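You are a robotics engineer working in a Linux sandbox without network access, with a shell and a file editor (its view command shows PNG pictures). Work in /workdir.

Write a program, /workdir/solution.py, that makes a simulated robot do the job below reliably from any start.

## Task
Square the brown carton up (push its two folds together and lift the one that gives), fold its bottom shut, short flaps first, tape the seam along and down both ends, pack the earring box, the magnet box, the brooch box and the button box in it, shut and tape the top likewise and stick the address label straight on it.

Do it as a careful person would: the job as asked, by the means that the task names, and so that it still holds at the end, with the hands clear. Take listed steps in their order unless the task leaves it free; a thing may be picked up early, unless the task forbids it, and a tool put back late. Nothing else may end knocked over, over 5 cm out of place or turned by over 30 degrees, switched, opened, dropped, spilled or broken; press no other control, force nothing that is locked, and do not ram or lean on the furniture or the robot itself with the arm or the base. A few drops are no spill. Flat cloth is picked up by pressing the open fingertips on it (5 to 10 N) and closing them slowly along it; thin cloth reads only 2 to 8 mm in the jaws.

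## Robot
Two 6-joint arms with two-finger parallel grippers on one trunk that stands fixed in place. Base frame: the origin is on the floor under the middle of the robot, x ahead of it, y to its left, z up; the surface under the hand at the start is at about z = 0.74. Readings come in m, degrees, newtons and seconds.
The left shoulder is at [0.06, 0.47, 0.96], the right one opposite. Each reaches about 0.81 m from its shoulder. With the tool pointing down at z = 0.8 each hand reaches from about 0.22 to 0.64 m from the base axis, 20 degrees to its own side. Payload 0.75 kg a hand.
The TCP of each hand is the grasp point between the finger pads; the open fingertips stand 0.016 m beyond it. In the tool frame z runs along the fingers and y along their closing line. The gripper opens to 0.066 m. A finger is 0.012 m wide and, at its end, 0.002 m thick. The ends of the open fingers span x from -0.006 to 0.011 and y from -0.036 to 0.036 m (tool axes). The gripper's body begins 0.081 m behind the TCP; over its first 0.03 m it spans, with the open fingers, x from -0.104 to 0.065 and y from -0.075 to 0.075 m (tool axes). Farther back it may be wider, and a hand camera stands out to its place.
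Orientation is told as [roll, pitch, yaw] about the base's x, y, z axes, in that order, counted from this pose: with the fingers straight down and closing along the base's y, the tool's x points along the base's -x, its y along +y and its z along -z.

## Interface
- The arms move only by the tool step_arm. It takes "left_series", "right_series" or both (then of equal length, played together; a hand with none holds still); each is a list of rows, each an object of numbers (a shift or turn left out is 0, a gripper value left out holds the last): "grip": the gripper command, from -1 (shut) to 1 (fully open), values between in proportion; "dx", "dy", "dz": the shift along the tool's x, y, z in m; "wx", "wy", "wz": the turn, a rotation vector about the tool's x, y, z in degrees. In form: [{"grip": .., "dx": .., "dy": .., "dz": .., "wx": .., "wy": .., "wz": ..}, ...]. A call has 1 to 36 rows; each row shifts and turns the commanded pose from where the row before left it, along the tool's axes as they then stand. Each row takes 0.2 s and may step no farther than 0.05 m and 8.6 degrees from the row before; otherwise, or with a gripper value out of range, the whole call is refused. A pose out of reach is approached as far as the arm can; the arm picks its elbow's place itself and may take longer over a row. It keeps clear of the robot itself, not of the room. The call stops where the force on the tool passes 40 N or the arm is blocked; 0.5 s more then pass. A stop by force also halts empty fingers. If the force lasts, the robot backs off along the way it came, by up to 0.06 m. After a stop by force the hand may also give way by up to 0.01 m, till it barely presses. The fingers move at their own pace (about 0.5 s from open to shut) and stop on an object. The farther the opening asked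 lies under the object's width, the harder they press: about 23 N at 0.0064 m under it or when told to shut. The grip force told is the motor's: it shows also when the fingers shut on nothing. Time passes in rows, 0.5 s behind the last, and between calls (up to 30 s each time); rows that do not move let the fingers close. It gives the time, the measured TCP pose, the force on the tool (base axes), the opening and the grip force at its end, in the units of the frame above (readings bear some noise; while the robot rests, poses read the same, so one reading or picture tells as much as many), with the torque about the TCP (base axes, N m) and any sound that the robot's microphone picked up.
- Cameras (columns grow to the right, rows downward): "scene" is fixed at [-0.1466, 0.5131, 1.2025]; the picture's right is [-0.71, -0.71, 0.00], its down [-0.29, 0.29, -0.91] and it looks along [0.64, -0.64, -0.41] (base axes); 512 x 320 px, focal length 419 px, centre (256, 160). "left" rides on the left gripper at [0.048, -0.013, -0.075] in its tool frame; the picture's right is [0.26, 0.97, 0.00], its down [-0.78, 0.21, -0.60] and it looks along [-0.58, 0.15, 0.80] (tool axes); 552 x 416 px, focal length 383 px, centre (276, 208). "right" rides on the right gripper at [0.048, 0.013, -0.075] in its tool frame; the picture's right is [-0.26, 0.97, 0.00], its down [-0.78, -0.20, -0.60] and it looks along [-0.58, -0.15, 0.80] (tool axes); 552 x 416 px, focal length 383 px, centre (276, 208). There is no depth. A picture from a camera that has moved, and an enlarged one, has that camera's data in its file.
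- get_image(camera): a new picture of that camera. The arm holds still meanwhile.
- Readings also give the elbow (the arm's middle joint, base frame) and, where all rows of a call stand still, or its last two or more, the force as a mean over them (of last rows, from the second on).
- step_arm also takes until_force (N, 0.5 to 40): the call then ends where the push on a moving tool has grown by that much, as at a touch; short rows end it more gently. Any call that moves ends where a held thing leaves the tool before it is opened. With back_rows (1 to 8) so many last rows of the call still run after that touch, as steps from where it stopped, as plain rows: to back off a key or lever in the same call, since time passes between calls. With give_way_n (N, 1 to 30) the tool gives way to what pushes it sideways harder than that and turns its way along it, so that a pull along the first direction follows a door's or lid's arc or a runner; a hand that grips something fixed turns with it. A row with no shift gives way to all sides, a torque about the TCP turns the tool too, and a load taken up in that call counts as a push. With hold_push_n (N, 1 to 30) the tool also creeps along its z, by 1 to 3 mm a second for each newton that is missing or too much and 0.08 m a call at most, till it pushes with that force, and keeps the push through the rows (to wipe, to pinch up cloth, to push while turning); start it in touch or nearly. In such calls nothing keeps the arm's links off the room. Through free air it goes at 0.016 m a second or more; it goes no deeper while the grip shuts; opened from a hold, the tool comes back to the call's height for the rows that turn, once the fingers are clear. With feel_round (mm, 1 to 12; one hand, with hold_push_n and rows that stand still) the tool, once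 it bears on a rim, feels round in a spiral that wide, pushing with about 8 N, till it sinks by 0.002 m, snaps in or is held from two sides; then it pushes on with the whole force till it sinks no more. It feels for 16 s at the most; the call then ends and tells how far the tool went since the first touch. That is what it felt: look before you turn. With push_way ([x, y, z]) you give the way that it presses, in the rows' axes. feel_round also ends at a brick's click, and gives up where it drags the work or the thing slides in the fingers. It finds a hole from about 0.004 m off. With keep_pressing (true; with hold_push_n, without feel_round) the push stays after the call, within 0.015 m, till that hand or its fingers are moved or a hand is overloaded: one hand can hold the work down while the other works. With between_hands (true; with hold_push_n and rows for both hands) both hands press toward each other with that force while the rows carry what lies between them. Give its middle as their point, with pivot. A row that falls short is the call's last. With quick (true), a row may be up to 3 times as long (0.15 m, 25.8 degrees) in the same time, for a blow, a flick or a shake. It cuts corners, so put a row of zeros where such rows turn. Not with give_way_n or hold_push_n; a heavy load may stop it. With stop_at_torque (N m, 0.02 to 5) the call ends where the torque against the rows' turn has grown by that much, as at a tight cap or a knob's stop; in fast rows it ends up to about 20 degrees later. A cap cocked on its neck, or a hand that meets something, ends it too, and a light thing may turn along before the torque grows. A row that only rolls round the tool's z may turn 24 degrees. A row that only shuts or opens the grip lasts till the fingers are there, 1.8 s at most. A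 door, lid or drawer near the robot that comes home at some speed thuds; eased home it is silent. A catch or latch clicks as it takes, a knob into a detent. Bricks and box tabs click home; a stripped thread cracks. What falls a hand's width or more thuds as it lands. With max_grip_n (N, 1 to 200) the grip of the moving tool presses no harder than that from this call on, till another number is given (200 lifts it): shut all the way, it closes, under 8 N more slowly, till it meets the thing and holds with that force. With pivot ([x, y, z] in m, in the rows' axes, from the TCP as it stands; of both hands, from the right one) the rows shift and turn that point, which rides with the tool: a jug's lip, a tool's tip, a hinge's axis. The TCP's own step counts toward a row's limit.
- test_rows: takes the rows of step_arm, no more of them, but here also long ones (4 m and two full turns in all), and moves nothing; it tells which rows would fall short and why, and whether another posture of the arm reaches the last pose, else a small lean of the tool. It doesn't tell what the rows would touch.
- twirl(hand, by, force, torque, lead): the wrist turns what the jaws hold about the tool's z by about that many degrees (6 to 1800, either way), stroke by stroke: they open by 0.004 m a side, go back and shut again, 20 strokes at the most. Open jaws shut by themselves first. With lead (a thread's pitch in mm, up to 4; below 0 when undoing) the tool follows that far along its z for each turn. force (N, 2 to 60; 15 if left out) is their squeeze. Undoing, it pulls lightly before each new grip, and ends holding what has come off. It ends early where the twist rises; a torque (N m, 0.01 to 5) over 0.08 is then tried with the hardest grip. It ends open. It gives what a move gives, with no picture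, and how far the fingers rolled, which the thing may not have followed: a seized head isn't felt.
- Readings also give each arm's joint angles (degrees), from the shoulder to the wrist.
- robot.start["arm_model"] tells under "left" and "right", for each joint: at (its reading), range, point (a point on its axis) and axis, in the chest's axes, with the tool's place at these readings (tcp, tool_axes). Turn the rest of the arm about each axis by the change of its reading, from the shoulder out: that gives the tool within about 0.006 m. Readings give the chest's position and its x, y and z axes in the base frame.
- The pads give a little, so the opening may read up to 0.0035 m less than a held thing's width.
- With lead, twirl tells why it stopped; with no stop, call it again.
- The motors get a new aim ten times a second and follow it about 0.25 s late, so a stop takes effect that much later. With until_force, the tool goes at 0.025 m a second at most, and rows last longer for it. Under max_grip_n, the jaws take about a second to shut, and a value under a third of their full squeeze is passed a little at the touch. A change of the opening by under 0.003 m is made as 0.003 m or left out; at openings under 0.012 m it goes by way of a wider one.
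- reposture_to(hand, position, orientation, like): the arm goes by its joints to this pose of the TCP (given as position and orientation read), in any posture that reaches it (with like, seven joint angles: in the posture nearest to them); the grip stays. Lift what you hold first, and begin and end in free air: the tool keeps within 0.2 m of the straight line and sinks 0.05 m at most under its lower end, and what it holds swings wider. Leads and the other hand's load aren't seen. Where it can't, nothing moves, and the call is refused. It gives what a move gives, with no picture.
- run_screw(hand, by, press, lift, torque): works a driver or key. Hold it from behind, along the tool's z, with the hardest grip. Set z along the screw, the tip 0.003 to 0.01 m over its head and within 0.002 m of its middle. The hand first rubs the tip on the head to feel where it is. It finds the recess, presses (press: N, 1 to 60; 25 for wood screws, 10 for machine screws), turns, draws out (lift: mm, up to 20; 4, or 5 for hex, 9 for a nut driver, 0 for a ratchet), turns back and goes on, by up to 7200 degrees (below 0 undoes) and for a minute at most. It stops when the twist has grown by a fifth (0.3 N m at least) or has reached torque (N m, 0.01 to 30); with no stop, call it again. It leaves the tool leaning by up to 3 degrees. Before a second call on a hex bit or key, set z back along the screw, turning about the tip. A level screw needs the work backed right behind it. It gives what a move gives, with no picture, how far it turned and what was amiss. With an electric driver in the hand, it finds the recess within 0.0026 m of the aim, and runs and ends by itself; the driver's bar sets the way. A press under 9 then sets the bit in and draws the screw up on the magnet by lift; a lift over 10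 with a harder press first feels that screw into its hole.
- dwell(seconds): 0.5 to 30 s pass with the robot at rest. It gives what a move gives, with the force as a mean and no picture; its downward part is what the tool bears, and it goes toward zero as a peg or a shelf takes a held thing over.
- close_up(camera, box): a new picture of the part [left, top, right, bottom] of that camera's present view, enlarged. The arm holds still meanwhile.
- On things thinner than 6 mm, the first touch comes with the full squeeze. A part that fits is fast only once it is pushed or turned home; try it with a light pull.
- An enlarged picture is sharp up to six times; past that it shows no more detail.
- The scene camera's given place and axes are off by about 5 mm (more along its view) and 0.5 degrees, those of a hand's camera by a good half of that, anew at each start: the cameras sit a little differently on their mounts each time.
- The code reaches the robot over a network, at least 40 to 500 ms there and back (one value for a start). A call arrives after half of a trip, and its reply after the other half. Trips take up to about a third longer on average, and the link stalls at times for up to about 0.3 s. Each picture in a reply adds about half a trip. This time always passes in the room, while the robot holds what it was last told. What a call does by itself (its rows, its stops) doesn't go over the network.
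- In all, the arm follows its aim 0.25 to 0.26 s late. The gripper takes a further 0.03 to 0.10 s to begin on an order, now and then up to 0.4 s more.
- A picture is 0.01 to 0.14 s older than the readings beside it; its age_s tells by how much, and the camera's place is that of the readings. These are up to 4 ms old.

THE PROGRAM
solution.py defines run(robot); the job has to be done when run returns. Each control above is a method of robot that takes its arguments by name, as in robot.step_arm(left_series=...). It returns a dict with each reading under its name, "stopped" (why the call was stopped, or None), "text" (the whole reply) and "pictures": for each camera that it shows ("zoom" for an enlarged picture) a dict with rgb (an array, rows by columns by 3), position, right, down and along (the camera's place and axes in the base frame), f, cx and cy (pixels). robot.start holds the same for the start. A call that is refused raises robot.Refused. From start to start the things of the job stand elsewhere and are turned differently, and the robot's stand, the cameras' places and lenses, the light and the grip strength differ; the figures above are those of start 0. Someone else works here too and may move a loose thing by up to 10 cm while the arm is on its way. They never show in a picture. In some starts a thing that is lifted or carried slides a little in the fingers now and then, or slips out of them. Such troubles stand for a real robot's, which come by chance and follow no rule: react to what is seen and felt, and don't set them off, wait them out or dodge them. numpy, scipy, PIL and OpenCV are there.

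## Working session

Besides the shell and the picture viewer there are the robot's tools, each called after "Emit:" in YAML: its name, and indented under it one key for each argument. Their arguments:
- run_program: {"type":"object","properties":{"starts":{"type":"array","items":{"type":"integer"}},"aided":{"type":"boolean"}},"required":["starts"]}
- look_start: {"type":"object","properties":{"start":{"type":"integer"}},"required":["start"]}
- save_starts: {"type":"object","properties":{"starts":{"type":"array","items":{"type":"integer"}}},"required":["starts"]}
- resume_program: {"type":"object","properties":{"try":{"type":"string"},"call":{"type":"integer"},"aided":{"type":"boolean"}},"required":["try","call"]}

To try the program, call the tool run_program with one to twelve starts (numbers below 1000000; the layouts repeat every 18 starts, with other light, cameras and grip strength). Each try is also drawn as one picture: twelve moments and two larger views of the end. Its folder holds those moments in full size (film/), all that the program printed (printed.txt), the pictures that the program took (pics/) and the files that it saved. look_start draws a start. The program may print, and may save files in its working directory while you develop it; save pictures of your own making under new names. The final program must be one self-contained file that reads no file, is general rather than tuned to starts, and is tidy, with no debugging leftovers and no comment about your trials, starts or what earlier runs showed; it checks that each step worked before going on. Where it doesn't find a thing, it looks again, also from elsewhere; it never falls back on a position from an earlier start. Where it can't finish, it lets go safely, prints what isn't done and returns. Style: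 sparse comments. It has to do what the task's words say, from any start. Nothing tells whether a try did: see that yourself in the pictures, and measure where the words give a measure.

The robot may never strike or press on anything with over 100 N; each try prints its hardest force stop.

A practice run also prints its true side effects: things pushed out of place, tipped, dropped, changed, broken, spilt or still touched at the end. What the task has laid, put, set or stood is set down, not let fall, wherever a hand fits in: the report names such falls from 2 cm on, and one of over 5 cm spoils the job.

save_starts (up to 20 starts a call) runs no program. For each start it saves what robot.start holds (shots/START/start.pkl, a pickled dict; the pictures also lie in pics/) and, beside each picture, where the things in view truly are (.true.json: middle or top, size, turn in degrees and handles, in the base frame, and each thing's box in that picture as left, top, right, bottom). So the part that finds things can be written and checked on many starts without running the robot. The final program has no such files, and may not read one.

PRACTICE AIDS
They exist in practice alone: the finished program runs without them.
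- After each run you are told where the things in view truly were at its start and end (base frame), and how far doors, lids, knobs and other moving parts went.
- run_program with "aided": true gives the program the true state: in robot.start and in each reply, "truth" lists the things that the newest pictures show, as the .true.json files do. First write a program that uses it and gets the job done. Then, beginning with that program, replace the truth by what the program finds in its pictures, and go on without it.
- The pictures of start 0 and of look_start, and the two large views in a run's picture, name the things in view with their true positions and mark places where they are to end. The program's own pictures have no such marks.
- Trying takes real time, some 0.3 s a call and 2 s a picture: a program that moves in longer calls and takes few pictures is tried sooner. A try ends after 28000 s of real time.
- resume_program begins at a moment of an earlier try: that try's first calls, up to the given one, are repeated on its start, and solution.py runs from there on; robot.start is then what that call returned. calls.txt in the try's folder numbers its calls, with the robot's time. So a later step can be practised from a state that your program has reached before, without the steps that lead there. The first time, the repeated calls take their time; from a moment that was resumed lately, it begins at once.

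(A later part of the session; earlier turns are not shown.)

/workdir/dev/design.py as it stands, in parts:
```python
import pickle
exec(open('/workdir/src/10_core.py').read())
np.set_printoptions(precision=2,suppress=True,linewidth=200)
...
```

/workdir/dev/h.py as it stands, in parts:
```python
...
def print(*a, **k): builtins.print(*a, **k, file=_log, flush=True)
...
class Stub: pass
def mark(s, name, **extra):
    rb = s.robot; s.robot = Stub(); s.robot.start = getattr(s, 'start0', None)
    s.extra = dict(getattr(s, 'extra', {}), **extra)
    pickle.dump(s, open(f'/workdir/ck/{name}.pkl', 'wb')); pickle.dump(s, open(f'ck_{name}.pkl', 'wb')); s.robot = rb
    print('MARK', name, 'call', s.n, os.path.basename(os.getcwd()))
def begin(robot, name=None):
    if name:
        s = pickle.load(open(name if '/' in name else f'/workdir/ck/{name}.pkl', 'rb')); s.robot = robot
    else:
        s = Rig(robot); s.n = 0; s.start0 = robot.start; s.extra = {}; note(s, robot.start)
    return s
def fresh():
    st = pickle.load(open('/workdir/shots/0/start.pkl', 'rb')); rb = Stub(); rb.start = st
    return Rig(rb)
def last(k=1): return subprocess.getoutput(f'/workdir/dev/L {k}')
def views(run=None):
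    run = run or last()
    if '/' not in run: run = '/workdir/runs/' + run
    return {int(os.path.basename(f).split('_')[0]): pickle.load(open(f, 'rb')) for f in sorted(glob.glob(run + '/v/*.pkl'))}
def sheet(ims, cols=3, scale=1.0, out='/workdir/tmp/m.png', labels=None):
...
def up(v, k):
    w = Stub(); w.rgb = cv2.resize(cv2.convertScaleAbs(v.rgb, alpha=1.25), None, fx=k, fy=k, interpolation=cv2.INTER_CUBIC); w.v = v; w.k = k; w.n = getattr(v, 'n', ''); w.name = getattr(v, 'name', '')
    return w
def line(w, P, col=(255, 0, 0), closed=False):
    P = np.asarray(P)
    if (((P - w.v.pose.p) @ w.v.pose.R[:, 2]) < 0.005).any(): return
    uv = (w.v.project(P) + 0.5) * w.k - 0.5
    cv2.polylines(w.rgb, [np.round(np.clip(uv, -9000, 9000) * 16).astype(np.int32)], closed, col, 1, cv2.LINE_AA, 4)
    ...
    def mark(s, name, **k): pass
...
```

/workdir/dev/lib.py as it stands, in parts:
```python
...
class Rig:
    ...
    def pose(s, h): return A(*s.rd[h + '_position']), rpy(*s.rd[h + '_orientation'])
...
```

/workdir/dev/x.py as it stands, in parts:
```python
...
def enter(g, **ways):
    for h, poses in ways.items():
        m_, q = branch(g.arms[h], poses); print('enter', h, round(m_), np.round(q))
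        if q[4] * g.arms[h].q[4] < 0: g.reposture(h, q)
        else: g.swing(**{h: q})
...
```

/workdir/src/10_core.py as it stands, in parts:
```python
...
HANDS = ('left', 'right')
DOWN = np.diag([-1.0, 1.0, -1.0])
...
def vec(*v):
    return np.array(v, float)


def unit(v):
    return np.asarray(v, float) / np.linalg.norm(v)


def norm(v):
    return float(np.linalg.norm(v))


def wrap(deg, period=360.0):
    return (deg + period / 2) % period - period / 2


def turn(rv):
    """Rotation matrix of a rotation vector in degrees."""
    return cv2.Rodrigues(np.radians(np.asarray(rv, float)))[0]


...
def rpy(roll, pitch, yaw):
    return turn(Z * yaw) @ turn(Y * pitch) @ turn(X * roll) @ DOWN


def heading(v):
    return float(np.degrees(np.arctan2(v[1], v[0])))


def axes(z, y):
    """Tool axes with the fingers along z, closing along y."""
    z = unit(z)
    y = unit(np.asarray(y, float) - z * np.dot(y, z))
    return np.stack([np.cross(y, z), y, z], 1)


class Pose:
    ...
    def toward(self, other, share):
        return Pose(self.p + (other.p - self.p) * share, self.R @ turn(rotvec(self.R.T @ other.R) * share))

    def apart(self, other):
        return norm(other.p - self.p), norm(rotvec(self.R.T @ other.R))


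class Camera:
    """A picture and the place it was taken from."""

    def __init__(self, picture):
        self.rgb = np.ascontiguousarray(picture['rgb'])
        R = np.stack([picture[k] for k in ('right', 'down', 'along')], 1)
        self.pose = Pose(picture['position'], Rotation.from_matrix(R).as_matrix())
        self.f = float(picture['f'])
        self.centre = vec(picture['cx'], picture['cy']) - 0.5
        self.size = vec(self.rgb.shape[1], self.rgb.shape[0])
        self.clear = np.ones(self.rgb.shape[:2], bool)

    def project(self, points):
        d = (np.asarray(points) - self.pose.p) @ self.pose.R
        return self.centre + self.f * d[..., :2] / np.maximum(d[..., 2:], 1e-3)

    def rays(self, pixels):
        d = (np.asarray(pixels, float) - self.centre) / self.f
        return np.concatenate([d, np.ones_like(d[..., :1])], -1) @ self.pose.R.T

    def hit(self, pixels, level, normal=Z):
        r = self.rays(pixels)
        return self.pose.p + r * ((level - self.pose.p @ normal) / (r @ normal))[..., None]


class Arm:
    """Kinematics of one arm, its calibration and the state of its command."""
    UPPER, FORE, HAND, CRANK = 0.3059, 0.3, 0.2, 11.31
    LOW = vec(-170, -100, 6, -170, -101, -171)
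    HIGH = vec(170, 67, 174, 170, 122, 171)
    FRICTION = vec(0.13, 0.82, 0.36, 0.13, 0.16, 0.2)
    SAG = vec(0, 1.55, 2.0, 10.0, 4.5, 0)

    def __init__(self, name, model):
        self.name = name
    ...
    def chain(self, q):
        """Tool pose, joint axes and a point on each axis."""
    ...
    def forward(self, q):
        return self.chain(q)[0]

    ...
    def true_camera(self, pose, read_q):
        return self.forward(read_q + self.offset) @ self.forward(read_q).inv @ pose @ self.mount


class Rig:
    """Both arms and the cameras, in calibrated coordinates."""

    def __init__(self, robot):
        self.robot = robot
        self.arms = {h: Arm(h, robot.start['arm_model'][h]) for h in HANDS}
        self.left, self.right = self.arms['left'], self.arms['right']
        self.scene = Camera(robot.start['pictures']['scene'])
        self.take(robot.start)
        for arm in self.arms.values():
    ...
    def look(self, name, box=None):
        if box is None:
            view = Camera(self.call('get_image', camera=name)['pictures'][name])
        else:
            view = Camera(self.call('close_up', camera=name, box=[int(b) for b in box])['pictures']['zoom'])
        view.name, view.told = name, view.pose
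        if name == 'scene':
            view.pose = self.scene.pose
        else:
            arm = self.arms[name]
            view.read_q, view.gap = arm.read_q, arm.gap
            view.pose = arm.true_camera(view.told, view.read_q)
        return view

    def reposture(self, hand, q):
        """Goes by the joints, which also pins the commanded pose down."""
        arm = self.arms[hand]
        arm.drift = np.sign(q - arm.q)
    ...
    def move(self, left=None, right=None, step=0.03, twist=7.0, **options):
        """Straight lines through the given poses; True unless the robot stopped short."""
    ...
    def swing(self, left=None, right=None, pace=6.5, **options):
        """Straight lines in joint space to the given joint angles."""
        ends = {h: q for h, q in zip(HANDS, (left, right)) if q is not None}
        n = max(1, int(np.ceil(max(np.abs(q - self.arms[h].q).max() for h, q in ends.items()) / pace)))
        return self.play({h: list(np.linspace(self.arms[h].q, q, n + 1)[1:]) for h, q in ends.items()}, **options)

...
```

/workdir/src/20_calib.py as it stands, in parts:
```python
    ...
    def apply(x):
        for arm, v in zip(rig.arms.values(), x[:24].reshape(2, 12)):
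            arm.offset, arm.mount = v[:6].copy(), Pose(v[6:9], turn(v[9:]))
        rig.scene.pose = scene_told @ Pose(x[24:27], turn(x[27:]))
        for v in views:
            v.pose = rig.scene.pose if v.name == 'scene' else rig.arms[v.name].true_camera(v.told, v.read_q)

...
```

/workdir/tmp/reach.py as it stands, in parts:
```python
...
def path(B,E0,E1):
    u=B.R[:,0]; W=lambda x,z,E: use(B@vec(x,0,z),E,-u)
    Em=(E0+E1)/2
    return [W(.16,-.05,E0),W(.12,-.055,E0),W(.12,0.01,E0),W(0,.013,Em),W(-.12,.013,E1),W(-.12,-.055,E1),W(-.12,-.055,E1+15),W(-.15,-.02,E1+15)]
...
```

View /workdir/tmp/m.png

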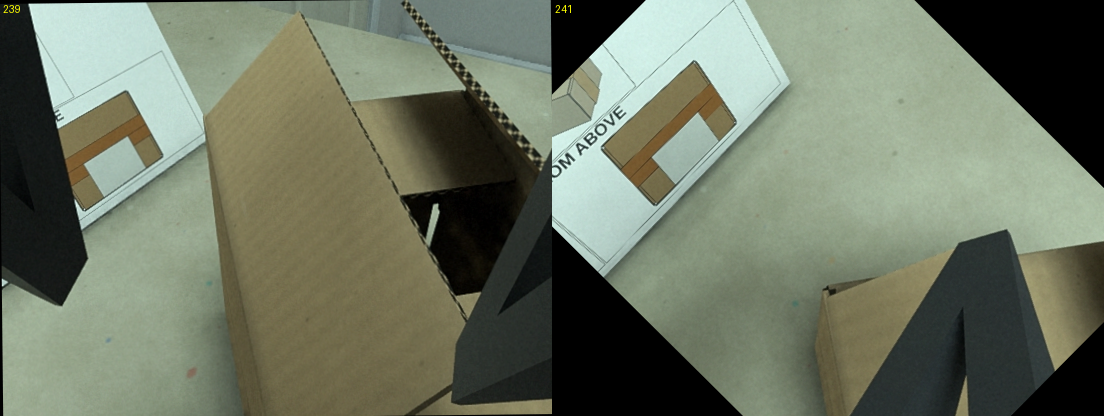

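```bash
cd /workdir
python3 -B - <<'E'
import sys; sys.path.insert(0,'/workdir/dev')
from x import *
g=fresh(); D=np.loadtxt(last()+'/lag.txt'); print(D.shape)
A=[];
for r in D:
    a=g.left if r[1]>0 else g.right; qc,q,F,T=r[2:8],r[8:14],r[14:17],r[17:20]
    tool,dirs,pts=a.chain(q); tau=np.array([d@(np.cross(tool.p-p,F)+T) for d,p in zip(dirs,pts)])
    A.append(np.r_[q-qc,tau])
A=np.array(A)
for j in range(6):
    k=np.polyfit(A[:,6+j],A[:,j],1); print(j,'deg/Nm %.3f  off %.2f  res %.3f  range tau %.1f..%.1f'%(k[0],k[1],np.std(A[:,j]-np.polyval(k,A[:,6+j])),A[:,6+j].min(),A[:,6+j].max()))
print(np.round(np.c_[D[:,:2],A],2))
E
```

```text
(30, 26)
0 deg/Nm 0.234  off 0.09  res 0.370  range tau -4.7..4.9
1 deg/Nm 0.247  off 1.23  res 0.969  range tau -8.0..6.2
2 deg/Nm 0.161  off 0.36  res 0.355  range tau -8.1..6.7
3 deg/Nm 0.579  off -0.07  res 0.312  range tau -3.2..1.1
4 deg/Nm 0.021  off 0.04  res 0.314  range tau -3.2..4.6
5 deg/Nm 3.755  off -0.11  res 0.362  range tau -1.0..0.2
[[210.    -1.    -0.74   3.04   0.21  -0.24   0.7   -1.37  -2.23   2.08  -2.69  -0.65  -2.52  -0.15]
 [211.    -1.    -0.65   3.12   1.2   -0.46   0.09  -1.09  -1.81   5.82   3.88  -1.03   0.51  -0.18]
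 [212.    -1.    -0.54   3.11   1.07  -0.7    0.07  -0.79  -2.06   6.04   3.96  -1.06   0.51  -0.11]
 [213.    -1.    -0.53   2.53   1.36  -0.66   0.07  -0.8   -1.79   5.27   3.78  -1.09   0.62  -0.18]
 [214.    -1.    -0.61   3.05   1.14  -0.89   0.3   -1.03  -1.79   6.19   3.98  -1.2    0.4   -0.29]
 [215.    -1.    -1.22   2.92   0.34  -0.8    0.37  -2.22  -3.42   1.98  -2.71  -1.71  -2.49  -0.46]
 [216.    -1.    -1.63   2.84   0.67  -1.98  -0.08  -3.02  -4.73   3.52  -0.26  -2.68  -1.65  -0.83]
 [217.    -1.    -1.61   2.28   0.07  -2.13   0.05  -4.18  -4.48   0.92  -2.89  -2.92  -2.48  -1.02]
 [218.     1.    -0.24   0.21   1.06   0.65  -0.66  -0.69  -2.38   0.83   3.89   0.69   2.95   0.06]
 [219.     1.    -0.1   -0.57  -0.95  -0.39  -0.17  -0.47   1.02  -7.98  -6.32  -1.59  -1.38   0.05]
 [220.    -1.    -0.83  -0.01   0.58  -1.03   0.06  -2.25  -2.57  -1.49  -0.81  -1.58   0.18  -0.64]
 [221.    -1.    -0.28   0.02   0.81   0.63   0.04  -0.87  -1.86   1.42   4.21   0.33   2.48  -0.08]
 [222.    -1.    -0.39   0.     1.13   0.35   0.25  -1.18  -2.74   1.18   4.16   0.27   2.79  -0.2 ]
 [223.    -1.    -0.31   0.29   0.92   0.23   0.31  -0.86  -3.43   1.1    4.37   0.49   3.43  -0.27]
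 [224.    -1.    -0.25   0.31   0.66   0.31   0.13  -0.8   -3.26   0.34   2.95   0.37   2.72  -0.22]
 [225.    -1.    -0.31   0.56   0.39  -0.08   0.13  -1.    -3.99   0.53   3.24   0.23   3.13  -0.32]
 [226.    -1.     0.66   0.26  -0.35  -0.92  -0.35  -2.81   3.67  -4.63  -5.07  -2.24  -2.62  -0.66]
 [227.    -1.     0.56  -0.23   0.    -1.21  -0.54  -3.34   0.08  -3.55  -1.59  -1.67   0.11  -0.82]
 [228.    -1.     0.64  -0.78  -0.76  -1.65  -0.12  -3.98   2.17  -6.9   -5.61  -3.25  -1.59  -0.97]
 [229.    -1.     1.09   1.17  -0.52  -1.85  -0.01  -3.13   4.06  -4.06  -5.87  -3.1   -3.24  -0.88]
 [230.    -1.     1.27   0.77  -0.99  -1.92   0.21  -2.68   4.93  -5.65  -6.98  -2.58  -2.99  -0.77]
 [231.    -1.     1.09   0.13  -1.26  -1.57   0.06  -1.75   4.06  -7.51  -8.14  -2.25  -2.89  -0.53]
 [232.    -1.    -0.01   0.01   1.03  -0.32  -0.04  -1.06  -1.52  -0.33   1.15  -0.36   1.42  -0.31]
 [233.    -1.     0.24   3.08   1.68   0.32  -0.43   1.02   0.35   4.93   2.58   1.07  -0.3    0.19]
 [234.    -1.     0.11   3.49   0.48   0.01   0.61   0.35   0.99   4.2    1.48   0.55  -0.57   0.07]
 [235.    -1.     0.01   0.35   1.28   0.09   0.25   0.4   -0.03   4.29   6.75  -0.03   3.83   0.09]
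 [236.    -1.     0.75   2.04  -0.12  -0.95   0.01   0.95  -0.84   1.41  -1.77   0.12  -2.13   0.08]
 [237.     1.    -0.07   3.27   0.16   0.06  -0.13  -0.05  -0.2    3.45   2.64   0.67   0.59  -0.04]
 [238.     1.     0.25   2.28  -0.12  -0.17  -0.53   0.46   0.63  -0.49  -4.1    0.07  -3.22   0.03]
 [240.     1.     0.     0.89   0.1    0.27   0.53   0.05  -3.62   1.45   4.02   0.37   4.57   0.06]]
```

```bash
cd /workdir; cat > solution.py <<'E'
import sys; sys.path.insert(0, '/workdir/dev')
from x import *
def run(robot):
    g = begin(robot, 'cal1')
    for p, z, y in (((0.36, -0.36), (0, 0, -1), Y), ((0.33, -0.33), (0.3, 0.7, -0.7), Z), ((0.36, -0.34), (0.7, -0.1, -0.7), Y), ((0.34, -0.32), (0, 0.7, -0.7), X), ((0.36, -0.34), (0.5, 0.5, -0.7), vec(1, 0, 1))):
        R = axes(vec(*z), y); R = R if R[0, 0] < 0.1 or abs(z[1]) > .6 else R @ turn(Z * 180)
        T = Pose(vec(*p, 0.743) - R @ vec(0, 0, 0.018), R)
        enter(g, right=[T + Z * 0.1, T]); g.move(right=T + Z * 0.01, grip=-1, rest=1)
        for d in (0, 0.006, 0.012, 0.018, 0.024): g.move(right=T - Z * d, step=0.006, rest=3)
        g.move(right=T + Z * 0.12)
E
dev/dry
```

```text
enter right 31 [ 20.   6. 124.   0.  50.  20.]
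enter right 22 [ -2.   2. 151.  84.  44. -52.]
enter right 23 [ 46.   1. 150.  88. -35. -49.]
#49 r n=3 end [ 46  25 149  59 -42 -12] margin 23 at [ 46   9 151  76 -36 -35] jump 14 q5min 35 <<<
#55 r n=5 end [ 46  -4 149  96 -35 -58] margin 23 at [ 46  11 151  73 -37 -31] jump 14 q5min 35 <<<
enter right 36 [ -1.  10. 136.  60.  55.  44.]
enter right 19 [  6.  -2. 154. 110.  28. -21.]
#65 r n=3 end [  6  25 153 140  44 -58] margin 19 at [  6   7 154 124  32 -38] jump 16 q5min 28 <<<
#71 r n=5 end [  6  -7 153  98  27  -8] margin 19 at [  6   9 154 127  34 -41] jump 18 q5min 27 <<<
dry ok
```

Emit:
resume_program:
  try: "010_start1"
  call: 31
  aided: true

```text
start 1: the program ran to its end; ended at 129 s after 40 calls; force stops 18, the hardest at 58 N; side effects: none; picture: runs/044_start1/film.png
truly, at the start (base frame, m): brown carton middle [0.426, -0.021, 0.742], turned -97.0 degrees; earring box middle [0.309, 0.33, 0.753], turned -161.0 degrees; brown carton inside top [0.384, -0.016, 0.818], turned -97.0 degrees; magnet box middle [0.36, 0.175, 0.755], turned -72.0 degrees; brooch box middle [0.467, 0.209, 0.752], turned 169.0 degrees; button box middle [0.445, 0.319, 0.754], turned 4.0 degrees; address label middle [0.567, 0.21, 0.815], turned -76.0 degrees; brown carton front bottom flap middle [0.34, -0.011, 0.742], turned to 0.0 degrees (shut 90.0, open 0.0); brown carton left bottom flap middle [0.348, 0.018, 0.748], turned to 0.0 degrees (shut 90.0, open 0.0); brown carton back bottom flap middle [0.323, -0.16, 0.751], turned to 0.0 degrees (shut 90.0, open 0.0); brown carton left wall middle [0.43, 0.009, 0.748], turned to 2.0 degrees (shut 90.0, open 0.0); brown carton back wall middle [0.409, -0.17, 0.751], turned to 178.0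 degrees (shut 90.0, open 0.0); brown carton left top flap middle [0.511, -0.001, 0.748], turned to 0.0 degrees (shut 90.0, open 0.0); brown carton front top flap middle [0.512, -0.031, 0.742], turned to 0.0 degrees (shut 90.0, open 0.0); brown carton back top flap middle [0.495, -0.18, 0.751], turned to 0.0 degrees (shut 90.0, open 0.0); carton leaflet middle [0.684, -0.096, 0.873], turned -101.0 degrees
truly, at the end (base frame, m): brown carton middle [0.426, -0.021, 0.742], turned -97.0 degrees; earring box middle [0.309, 0.33, 0.753], turned -161.0 degrees; brown carton inside top [0.384, -0.016, 0.818], turned -97.0 degrees; magnet box middle [0.36, 0.175, 0.755], turned -72.0 degrees; brooch box middle [0.467, 0.209, 0.752], turned 169.0 degrees; button box middle [0.445, 0.319, 0.754], turned 4.0 degrees; address label middle [0.567, 0.21, 0.815], turned -76.0 degrees; brown carton right wall middle [0.405, -0.2, 0.744], turned to 2.0 degrees (shut 90.0, open 0.0); brown carton right bottom flap middle [0.324, -0.19, 0.744], turned to -0.0 degrees (shut 90.0, open 0.0); brown carton back wall middle [0.409, -0.17, 0.751], turned to 178.0 degrees (shut 90.0, open 0.0); brown carton back bottom flap middle [0.323, -0.16, 0.751], turned to 0.0 degrees (shut 90.0, open 0.0); brown carton right top flap middle [0.487, -0.209, 0.744], turned to -0.0 degrees (shut 90.0, open 0.0); red tape gun middle [0.519, -0.44, 0.769], turned 7.0 degrees; brown carton back top flap middle [0.495, -0.18, 0.751], turned to 0.0 degrees (shut 90.0, open 0.0); brown carton left bottom flap middle [0.348, 0.018, 0.748], turned to 0.0 degrees (shut 90.0, open 0.0); brown carton left wall middle [0.43, 0.009, 0.748], turned to 2.0 degrees (shut 90.0, open 0.0)
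truly, parts that move: brown carton front bottom flap turns from 90 (shut) to 0 (open) degrees: 0 at the start, 0 to 0 on the way, 0 at the end; brown carton left bottom flap turns from 90 (shut) to 0 (open) degrees: 0 at the start, 0 to 0 on the way, 0 at the end; brown carton back bottom flap turns from 90 (shut) to 0 (open) degrees: 0 at the start, 0 to 0 on the way, 0 at the end; brown carton left wall turns from 90 (shut) to 0 (open) degrees: 2 at the start, 2 to 2 on the way, 2 at the end; brown carton back wall turns from 90 (shut) to 0 (open) degrees: 178 at the start, 178 to 178 on the way, 178 at the end; brown carton left top flap turns from 90 (shut) to 0 (open) degrees: 0 at the start, 0 to 0 on the way, 0 at the end; brown carton front top flap turns from 90 (shut) to 0 (open) degrees: 0 at the start, 0 to 0 on the way, 0 at the end; brown carton back top flap turns from 90 (shut) to 0 (open) degrees: 0 at the start, 0 to 0 on the way, 0 at the end
```

```bash
cd /workdir; cat $(dev/L)/log.txt | grep -v enter; python3 -B - <<'E'
import sys; sys.path.insert(0,'/workdir/dev')
from x import *
g=fresh(); D=np.loadtxt(last()+'/lag.txt'); print(D.shape)
A=[];
for r in D:
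    a=g.right; qc,q,F,T=r[2:8],r[8:14],r[14:17],r[17:20]
    tool,dirs,pts=a.chain(q); tau=np.array([d@(np.cross(tool.p-p,F)+T) for d,p in zip(dirs,pts)])
    A.append(np.r_[r[0],q-qc,tau,F])
np.set_printoptions(precision=2)
print(np.array(A)[[i for i in range(len(A)) if i%8 in (1,2,3,4,5,6)]])
E
```

```text
   STOP 37 stopped in row 3 (right hand): the force on the tool passed its limit at 47 N (the readings are from after the stop); the commanded pose is now the me
   STOP 38 stopped in row 4 (right hand): the force on the tool passed its limit at 54 N (the readings are from after the stop); the commanded pose is now the me
   STOP 44 stopped in row 3 (right hand): the force on the tool passed its limit at 40 N (the readings are from after the stop); the commanded pose is now the me
   STOP 45 stopped in row 4 (right hand): the force on the tool passed its limit at 58 N (the readings are from after the stop); the commanded pose is now the me
   STOP 46 stopped in row 4 (right hand): the force on the tool passed its limit at 55 N (the readings are from after the stop); the commanded pose is now the me
   STOP 51 stopped in row 2 (right hand): the force on the tool passed its limit at 50 N (the readings are from after the stop); the commanded pose is now the me
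   STOP 52 stopped in row 3 (right hand): the force on the tool passed its limit at 56 N (the readings are from after the stop); the commanded pose is now the me
   STOP 53 stopped in row 4 (right hand): the force on the tool passed its limit at 55 N (the readings are from after the stop); the commanded pose is now the me
   STOP 54 stopped in row 4 (right hand): the force on the tool passed its limit at 52 N (the readings are from after the stop); the commanded pose is now the me
   STOP 57 stopped in row 4 (right hand): the force on the tool passed its limit at 45 N (the readings are from after the stop); the commanded pose is now the me
   STOP 58 stopped in row 5 (right hand): the force on the tool passed its limit at 40 N (the readings are from after the stop); the commanded pose is now the me
   STOP 59 stopped in row 5 (right hand): the force on the tool passed its limit at 45 N (the readings are from after the stop); the commanded pose is now the me
   STOP 60 stopped in row 5 (right hand): the force on the tool passed its limit at 44 N (the readings are from after the stop); the commanded pose is now the me
   STOP 61 stopped in row 5 (right hand): the force on the tool passed its limit at 44 N (the readings are from after the stop); the commanded pose is now the me
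   STOP 62 stopped in row 5 (right hand): the force on the tool passed its limit at 42 N (the readings are from after the stop); the commanded pose is now the me
   STOP 68 stopped in row 2 (right hand): the force on the tool passed its limit at 54 N (the readings are from after the stop); the commanded pose is now the me
   STOP 69 stopped in row 3 (right hand): the force on the tool passed its limit at 55 N (the readings are from after the stop); the commanded pose is now the me
   STOP 70 stopped in row 4 (right hand): the force on the tool passed its limit at 54 N (the readings are from after the stop); the commanded pose is now the me
(20, 26)
[[ 33.     0.03  -0.08  -0.21   0.13   0.26  -0.06   0.19  -1.53  -0.96   0.17   0.07   0.07   0.5    1.     5.  ]
 [ 34.     0.02  -0.16   0.05   0.25   0.2   -0.14  -0.05  -1.69  -1.25   0.    -0.07   0.01   1.5    0.4    5.1 ]
 [ 35.     0.    -0.48   0.06   0.27   0.43  -0.2   -0.15  -3.92  -1.4   -0.07   0.46  -0.01  -0.6   -0.8   13.8 ]
 [ 36.    -0.15  -1.51   0.19   0.67   1.36  -0.7    0.29  -8.     0.5    0.08   2.8   -0.02 -10.5   -3.1   34.  ]
 [ 39.    -0.2    1.01   1.25   0.11  -1.09  -0.28   0.51   2.19   1.36   0.1   -0.29  -0.05   0.4    1.7   -7.5 ]
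 [ 40.     0.08   1.    -0.48  -0.34   0.49   0.16  -1.31   0.91  -2.25   0.64  -1.29  -0.02   9.    -1.2   -6.7 ]
 [ 43.    -0.12  -0.63   0.16  -0.29   0.58   0.23  -0.88  -3.2    4.    -1.14   1.2    0.05 -12.2   -9.1   22.1 ]
 [ 47.     0.1    0.95   0.79   0.54  -0.82  -0.55  -0.43   2.15   1.95  -0.58  -1.21   0.05  -0.5   -1.    -8.  ]
 [ 49.     0.01   0.08   0.72  -0.6    0.06   0.65  -0.48  -1.07   1.41   0.55  -0.64   0.06  -3.9   -3.     7.  ]
 [ 50.     0.07  -0.93   0.86   0.18   0.28  -0.33   0.3   -4.07   5.2    1.18  -1.46  -0.23 -17.3   -6.7   27.3 ]
 [ 55.    -0.08   1.31   0.76  -1.09   0.46   0.67   0.31   2.     1.83   0.44   0.59  -0.05  -1.2    0.7   -6.8 ]
 [ 63.    -0.02   1.13   0.87   0.15  -0.27  -0.74  -0.23   2.19   1.83  -0.82  -0.89   0.03  -1.2   -0.7   -7.7 ]
 [ 66.    -0.29  -0.16   0.21  -0.32   0.16  -0.42   0.29  -1.73   0.58  -0.31   0.57  -0.04  -2.9   -0.3    8.3 ]
 [ 67.    -0.62  -0.82   0.51  -0.93   0.43  -0.39  -0.3   -4.55   3.84  -0.66   1.33   0.09 -13.8   -6.    25.5 ]
 [ 71.     0.27   1.13   0.74   0.77   0.13  -0.89  -0.07   1.78   1.2   -0.13  -0.4    0.06   1.4    0.1   -6.4 ]]
```

```bash
cd /workdir
python3 -B - <<'E'
import sys; sys.path.insert(0,'/workdir/dev')
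from h import *
ims=[];z=[]
for s in range(18):
    st=pickle.load(open(f'shots/{s}/start.pkl','rb')); ims.append(st['pictures']['scene']['rgb'])
    d=json.load(open(f'shots/{s}/pics/000_scene.true.json')); d=d if isinstance(d,list) else d['things']
    z.append([(t['centre'][2],t['size']) for t in d if t['name'] in('earring box',)]+[np.round(st['pictures']['scene']['position'],2).tolist()])
print(*z,sep='\n')
sheet(ims,5,0.6,labels=[str(i) for i in range(18)])
E
```

```text
[(0.753, [0.052, 0.052, 0.026]), [-0.15, 0.51, 1.2]]
[(0.753, [0.052, 0.052, 0.026]), [0.24, 0.83, 1.19]]
[(0.753, [0.052, 0.052, 0.026]), [0.12, -0.88, 1.21]]
[(0.753, [0.052, 0.052, 0.026]), [0.18, 0.74, 1.1]]
[(0.753, [0.052, 0.052, 0.026]), [0.24, -0.99, 1.09]]
[(0.753, [0.052, 0.052, 0.026]), [0.26, -0.82, 1.17]]
[(0.753, [0.052, 0.052, 0.026]), [0.16, -1.2, 1.32]]
[(0.753, [0.052, 0.052, 0.026]), [0.12, 0.69, 1.14]]
[(0.753, [0.052, 0.052, 0.026]), [0.02, 1.09, 1.12]]
[(0.753, [0.052, 0.052, 0.026]), [0.23, -0.97, 1.11]]
[(0.753, [0.052, 0.052, 0.026]), [0.21, -0.89, 1.13]]
[(0.753, [0.052, 0.052, 0.026]), [0.1, 0.8, 1.27]]
[(0.753, [0.052, 0.052, 0.026]), [0.23, 0.69, 1.24]]
[(0.753, [0.052, 0.052, 0.026]), [-0.05, -1.09, 1.41]]
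[(0.753, [0.052, 0.052, 0.026]), [0.23, -0.92, 1.23]]
[(0.753, [0.052, 0.052, 0.026]), [0.19, -1.17, 1.11]]
[(0.753, [0.052, 0.052, 0.026]), [0.11, 0.73, 1.21]]
[(0.753, [0.052, 0.052, 0.026]), [-0.21, 0.46, 1.1]]
```

View /workdir/tmp/m.png

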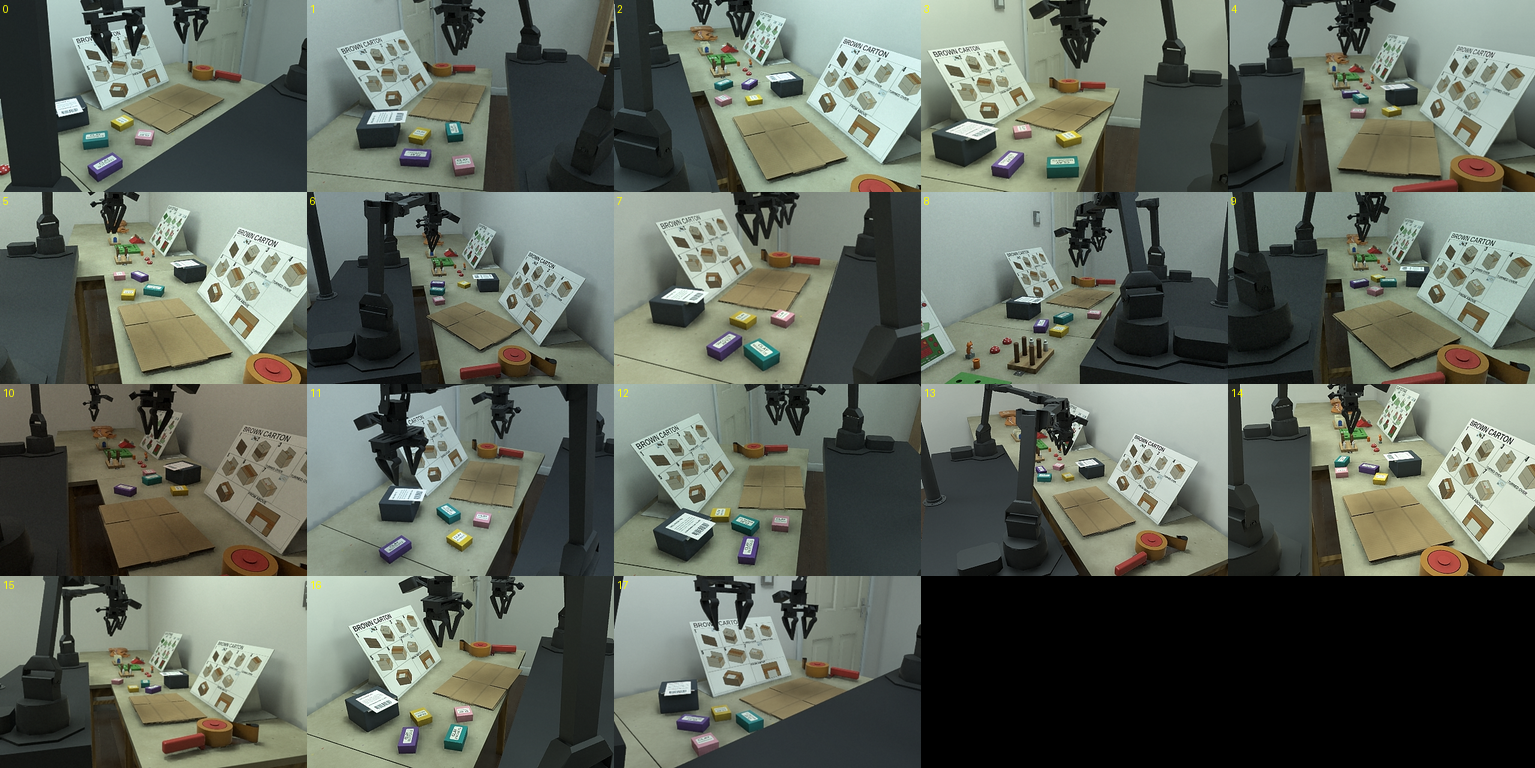

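```bash
cd /workdir; ls runs/010_start1/v | tr '\n' ' '; python3 -B - <<'E'
import sys; sys.path.insert(0,'/workdir/dev')
from x import *
g=begin(None,'cal1'); V=views('010_start1'); V2=views('041_start1')
out=[]
for v in [V[4],V[5],V[22],V[23],V2[192],V2[199]]:
    a=g.arms[v.name]; T=a.forward(v.read_q+a.offset); v.pose=a.true_camera(v.told,v.read_q); w=up(v,1)
    for s in (1,-1):
        ring=lambda z:np.array([[x,s*(v.gap/2+y),z] for x,y in ((-.003-(.016-z)*.4,0),(.009+(.016-z)*.2,0),(.009+(.016-z)*.2,.002+(.016-z)*.38),(-.003-(.016-z)*.4,.002+(.016-z)*.38))])
        for z in (.016,0,-.02,-.04): line(w,T@ring(z),(255,0,0),True)
    out.append(w)
sheet(out,3,0.9)
E
```

```text
004_left.pkl 005_right.pkl 007_left.pkl 008_right.pkl 010_left.pkl 011_right.pkl 013_left.pkl 014_right.pkl 016_left.pkl 017_right.pkl 019_left.pkl 020_right.pkl 022_left.pkl 023_right.pkl 025_left.pkl 026_right.pkl 028_left.pkl 029_right.pkl 030_scene.pkl 036_scene.pkl 037_left.pkl 041_scene.pkl 042_left.pkl 045_scene.pkl 046_left.pkl 
```

View /workdir/tmp/m.png

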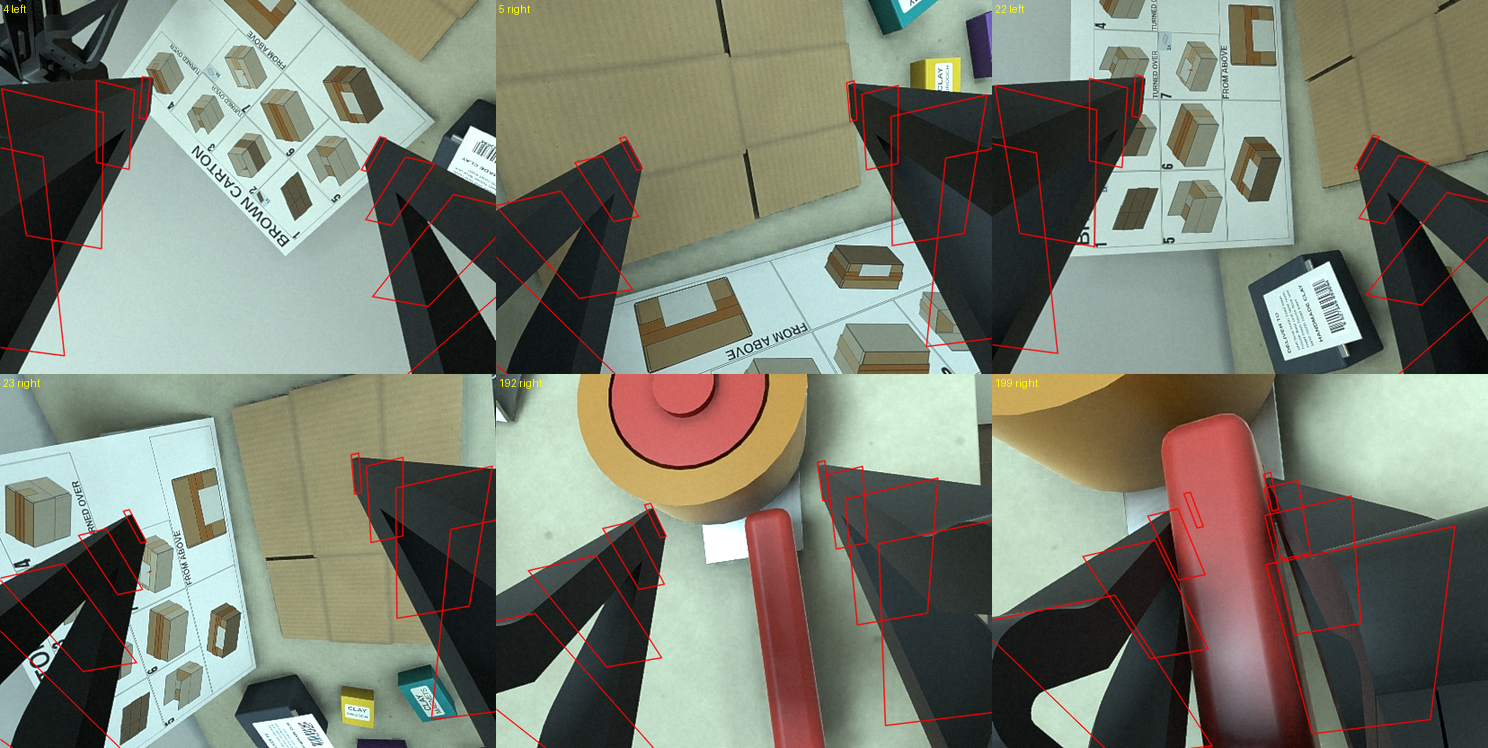

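```bash
cd /workdir; python3 - <<'E'
s=open('src/10_core.py').read()
head,rest=s.split("class Arm:\n",1)
arm,rig=rest.split("class Rig:\n",1)
head=head.replace('''class Camera:
''','''class Block:
    """A cuboid between two corners of a frame: obstacle, occluder and part of a model."""

    def __init__(self, frame, low, high):
        low, high = np.minimum(low, high), np.maximum(low, high)
        self.pose, self.half = frame @ Pose((low + high) / 2), (high - low) / 2

    def points(self, spacing):
        ticks = [np.linspace(-h, h, int(2 * h / spacing) + 2) if 2 * h > spacing / 3 else [0.0] for h in self.half]
        return self.pose @ np.stack(np.meshgrid(*ticks), -1).reshape(-1, 3)


class Solid:
    def __init__(self, blocks):
        self.p = np.array([b.pose.p for b in blocks]).reshape(-1, 1, 3)
        self.R = np.array([b.pose.R for b in blocks]).reshape(-1, 3, 3)
        self.half = np.array([b.half for b in blocks]).reshape(-1, 1, 3)

    def distance(self, points):
        d = np.abs((points - self.p) @ self.R) - self.half
        return (np.linalg.norm(np.maximum(d, 0), axis=2) + np.minimum(d.max(2), 0)).min(0, initial=9.0)

    def depth(self, eye, rays):
        """How many of its lengths each ray runs before it meets the solid."""
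        start, step = (eye - self.p) @ self.R, rays @ self.R + 1e-12
        a, b = (-self.half - start) / step, (self.half - start) / step
        enter, leave = np.minimum(a, b).max(2), np.maximum(a, b).min(2)
        return np.where((enter <= leave) & (enter > 0), enter, np.inf).min(0, initial=np.inf)


class Camera:
''')
head=head.replace('''    def hit(self''','''    def hide(self, points):
        """Masks the hull of points that belong to the robot."""
        near = points[(points - self.pose.p) @ self.pose.R[:, 2] > 0.008]
        if len(near) > 2:
            hull = cv2.convexHull(np.clip(self.project(near), -2e4, 2e4).astype(np.int32))
            self.clear &= cv2.fillConvexPoly(np.zeros(self.clear.shape, np.uint8), hull, 1) == 0

    def sample(self, image, pixels):
        flat = np.clip(pixels, -9, 9999).astype(np.float32).reshape(-1, 2)
        rows = np.resize(flat, (len(flat) // 4096 + 1, min(max(len(flat), 1), 4096), 2))
        values = cv2.remap(image, rows, None, cv2.INTER_LINEAR).reshape((-1,) + image.shape[2:])
        return values[:len(flat)].reshape(pixels.shape[:-1] + image.shape[2:])

    def hit(self''')
open('src/10_core.py','w').write(head.rstrip()+"\n")
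open('tmp/old_arm.py','w').write(arm); open('tmp/old_rig.py','w').write(rig)
E
cat > src/12_robot.py <<'E'


# ---------------------------------------------------------------- the robot

class Arm:
    """Kinematics and shape of one arm, its calibration and the state of its command."""
    UPPER, FORE, HAND, CRANK = 0.3059, 0.3, 0.2, 11.31
    LOW = vec(-170, -100, 6, -170, -101, -171)
    HIGH = vec(170, 67, 174, 170, 122, 171)
    FRICTION = vec(0.13, 0.82, 0.36, 0.13, 0.16, 0.2)
    SAG = vec(0, 1.55, 2.0, 10.0, 4.5, 0)
    GIVE = vec(0.3, 0.23, 0.23, 0.6, 0.4, 3.0)
    SWEEP = np.radians([0.6, 0.6, 0.45, 0.25, 0.3, 0.15])
    FINGER = np.array([[0.003, 0.002, 0.010, 0.007], [0.002, 0.005, -0.005, 0.011],
                       [-0.001, 0.009, -0.025, 0.016], [-0.005, 0.013, -0.05, 0.022]])
    PALM = np.array([[x, y, -0.081, 0.014] for x in (-0.019, 0.009) for y in np.linspace(-0.064, 0.064, 6)]
                    + [[-0.082, 0, -0.115, 0.031], [-0.045, 0, -0.135, 0.022]])

    def __init__(self, name, model):
        self.name = name
        self.side = 1 if name == 'left' else -1
        self.shoulder = vec(*model['point'][1]) + vec(0, 0, 0.96)
        self.signs = vec(-self.side, 1, 1, -self.side, 1, -self.side)
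        self.offset = np.zeros(6)
        self.mount = Pose(np.zeros(3))
        self.bias = np.zeros(6)
        self.drift = np.zeros(6)
        self.command = self.goal = self.q = self.read = self.read_q = self.force = None
        self.gap = 0.066
        self.held = np.zeros((0, 4))

    def chain(self, q):
        """Tool pose, joint axes and a point on each axis."""
        R = turn(Z * q[0])
        elbow = self.shoulder + R @ turn(Y * (q[1] + self.CRANK)) @ (self.UPPER * Z)
        fore = R @ turn(Y * (q[1] + q[2] - 90))
        wrist = elbow + self.FORE * fore[:, 0]
        rolled = fore @ turn(X * q[3])
        bent = rolled @ turn(Y * q[4])
        tool = bent @ turn(X * q[5]) @ turn(Y * 90)
        directions = np.array([Z, R[:, 1], R[:, 1], fore[:, 0], rolled[:, 1], bent[:, 0]])
        points = np.array([self.shoulder, self.shoulder, elbow, wrist, wrist, wrist])
        return Pose(wrist + self.HAND * tool[:, 2], tool), directions, points

    def forward(self, q):
        return self.chain(q)[0]

    def inverse(self, pose, near):
        w = pose.p - self.HAND * pose.R[:, 2] - self.shoulder
        a, b = self.UPPER, self.FORE
        d = np.clip(norm(w), 0.05, a + b - 1e-6)
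        lift = np.degrees(np.arctan2(w[2], np.hypot(w[0], w[1])) + np.arccos((a * a + d * d - b * b) / (2 * a * d)))
        slope = lift - 180 + np.degrees(np.arccos((a * a + b * b - d * d) / (2 * a * b)))
        q = vec(heading(w), 90 - lift - self.CRANK, lift + self.CRANK - slope, 0, 0, 0)
        M = (turn(Z * q[0]) @ turn(Y * -slope)).T @ pose.R @ turn(Y * -90)
        wrist = np.degrees([np.arctan2(M[1, 0], -M[2, 0]), np.arccos(np.clip(M[0, 0], -1, 1)), np.arctan2(M[0, 1], M[0, 2])])
        options = [near[3:] + wrap(v - near[3:]) for v in (wrist, vec(wrist[0] + 180, -wrist[1], wrist[2] + 180))]
        q[3:] = min(options, key=lambda v: norm(v - near[3:]))
        return q

    def postures(self, pose):
        q = self.inverse(pose, vec(0, 0, 0, 0, 90, 0))
        return [np.r_[q[:3], wrap(w)] for w in (q[3:], vec(q[3] + 180, -q[4], q[5] + 180))]

    def track(self, poses, q, step=0.025, twist=8.0):
        """Joint angles along straight lines through the poses, beginning at q."""
        qs = [q]
        for a, b in zip(poses, poses[1:]):
            shift, angle = a.apart(b)
            n = int(max(shift / step, angle / twist)) + 1
            for k in range(1, n + 1):
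                qs.append(self.inverse(a.toward(b, k / n), qs[-1]))
        return qs

    def margin(self, q):
        """Degrees left before a joint limit or the stretched elbow."""
        r = q - self.offset
        return float(min((r - self.LOW).min(), (self.HIGH - r).min(), q[2] - self.CRANK - 12))

    def body(self, q, gap=None):
        """Spheres that cover the arm: 4 upper arm, 6 forearm, 2 wrist, then the hand and what it holds."""
        tool, _, joints = self.chain(q)
        finger = self.FINGER + [0, (self.gap if gap is None else gap) / 2, 0, 0]
        hand = np.vstack([[[0, 0, -0.16, 0.034], [0, 0, -0.122, 0.034], [0.049, -0.013 * self.side, -0.088, 0.021]],
                          self.PALM, finger, finger * [1, -1, 1, 1], self.held])
        links = np.vstack([np.linspace(joints[1], joints[2], 7)[3:], np.linspace(joints[2], joints[3], 7)[1:]])
        return np.vstack([links, tool @ hand[:, :3]]), np.r_[[0.042] * 4, [0.036] * 6, hand[:, 3]]

    def hulls(self, q):
        """Convex pieces of the arm, for masking pictures."""
        tool = self.forward(q)
        for s in (1, -1):
            yield tool @ np.array([[x, s * (self.gap / 2 + y), 0.0175 - d] for d in np.linspace(0, 0.09, 19)
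                                   for x in (-0.0045 - 0.42 * d, 0.0105 + 0.17 * d) for y in (-0.0012, 0.004 + 0.42 * d)])
        ball = Rotation.create_group('O').apply(unit([1, 2, 3])) * 1.3
        centres, radii = self.body(q)
        for group in (np.s_[:4], np.s_[3:10], np.s_[9:12], np.s_[13:25], np.s_[25:27], np.s_[11:13]):
            yield (centres[group, None] + radii[group, None, None] * ball).reshape(-1, 3)

    def bearing(self, pose, force, at=None):
        """The aim with which the soft joints, standing at pose, push with that force."""
        q = self.inverse(pose, self.q)
        tool, directions, points = self.chain(q)
        torque = (directions * np.cross((pose.p if at is None else at) - points, force)).sum(1)
        return pose @ tool.inv @ self.forward(q + self.GIVE * torque)

    def motor_aim(self, q, drift):
        """The pose to command so that the sagging, sticking joints arrive at q."""
        tool, directions, points = self.chain(q)
        lever = lambda j, p: np.cross(p - points[j], -Z) @ directions[j]
        hand = tool.p - 0.11 * tool.R[:, 2]
        load = vec(0, 0.4 * lever(1, points[2]) + 0.6 * lever(1, points[3]), 0.4 * lever(2, points[3]), 0, 0, 0)
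        load += [0.7 * lever(j, hand) for j in range(6)]
        return self.forward(q - self.offset - self.SAG * load + self.FRICTION * drift + self.bias)

    def take(self, reading):
        self.read = Pose(reading[self.name + '_position'], rpy(*reading[self.name + '_orientation']))
        near = np.delete(reading[self.name + '_joint angles'], 2) * self.signs
        self.read_q = self.inverse(self.read, near)
        self.gap = reading[self.name + '_finger_gap']
        self.force = vec(*reading[self.name + '_force'])

    @property
    def now(self):
        return self.forward(self.read_q + self.offset)

    def rebase(self):
        self.q = self.read_q + self.offset
        self.goal = self.forward(self.q)

    def true_camera(self, pose, read_q):
        return self.forward(read_q + self.offset) @ self.forward(read_q).inv @ pose @ self.mount


E
python3 - <<'E'
rig=open('/workdir/tmp/old_rig.py').read()
rig=rig.replace("""            view.pose = arm.true_camera(view.told, view.read_q)
        return view""","""            view.pose = arm.true_camera(view.told, view.read_q)
        for arm in self.arms.values():
            for k, hull in enumerate(arm.hulls(arm.read_q + arm.offset)):
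                if k < 2 or arm.name != name:
                    view.hide(hull)
        return view""").replace("view.read_q, view.gap = arm.read_q, arm.gap","view.read_q = arm.read_q")
open('/workdir/src/12_robot.py','a').write("class Rig:\n"+rig)
E
cat > solution.py <<'E'
import sys; sys.path.insert(0, '/workdir/dev')
from x import *
def run(robot):
    g = begin(robot)
    for hand, arm in g.arms.items():
        g.reposture(hand, arm.inverse(Pose((0.33, 0.2 * arm.side, 1.07), DOWN), vec(0, 0, 90, 0, 90, 0)))
    V = []
    for left, right in zip(SURVEY['left'], SURVEY['right']):
        g.swing(left=vec(*left), right=vec(*right), rest=2)
        V += [g.look(h) for h in HANDS]
    V.append(g.look('scene'))
    mark(g, 'raw_' + os.path.basename(os.getcwd()).split('start')[1], views=V)
E
python3 -B - <<'E'
import sys; sys.path.insert(0,'/workdir/dev')
from x import *
g=begin(None,'cal1'); V=views('010_start1')
for a in g.arms.values(): a.held=np.zeros((0,4)); a.gap=0.066
xs,ys=np.meshgrid(np.arange(0.85,0.15,-0.002),np.arange(0.6,-0.8,-0.002),indexing='ij'); P=np.stack([xs,ys,xs*0+.745],-1)
st=[]
for k in sorted(V)[:18]:
    v=V[k]; a=g.arms[v.name]; v.pose=a.true_camera(v.told,v.read_q)
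    for j,h in enumerate(a.hulls(v.read_q+a.offset)):
        if j<2: v.hide(h)
    px=v.project(P); ok=v.sample(v.clear.astype(np.float32),px)>.99
    im=v.sample(v.rgb,px).astype(float); im[~ok]=np.nan; st.append(im)
st=np.array(st); cnt=(~np.isnan(st[...,0])).sum(0)
import warnings; warnings.simplefilter('ignore')
o=np.nan_to_num(np.nanmedian(st,0)).astype(np.uint8)
sheet([o,cv2.applyColorMap(np.clip(cnt*40,0,255).astype(np.uint8),cv2.COLORMAP_VIRIDIS)[...,::-1]],2,1)
E
```

```text
(no output)
```

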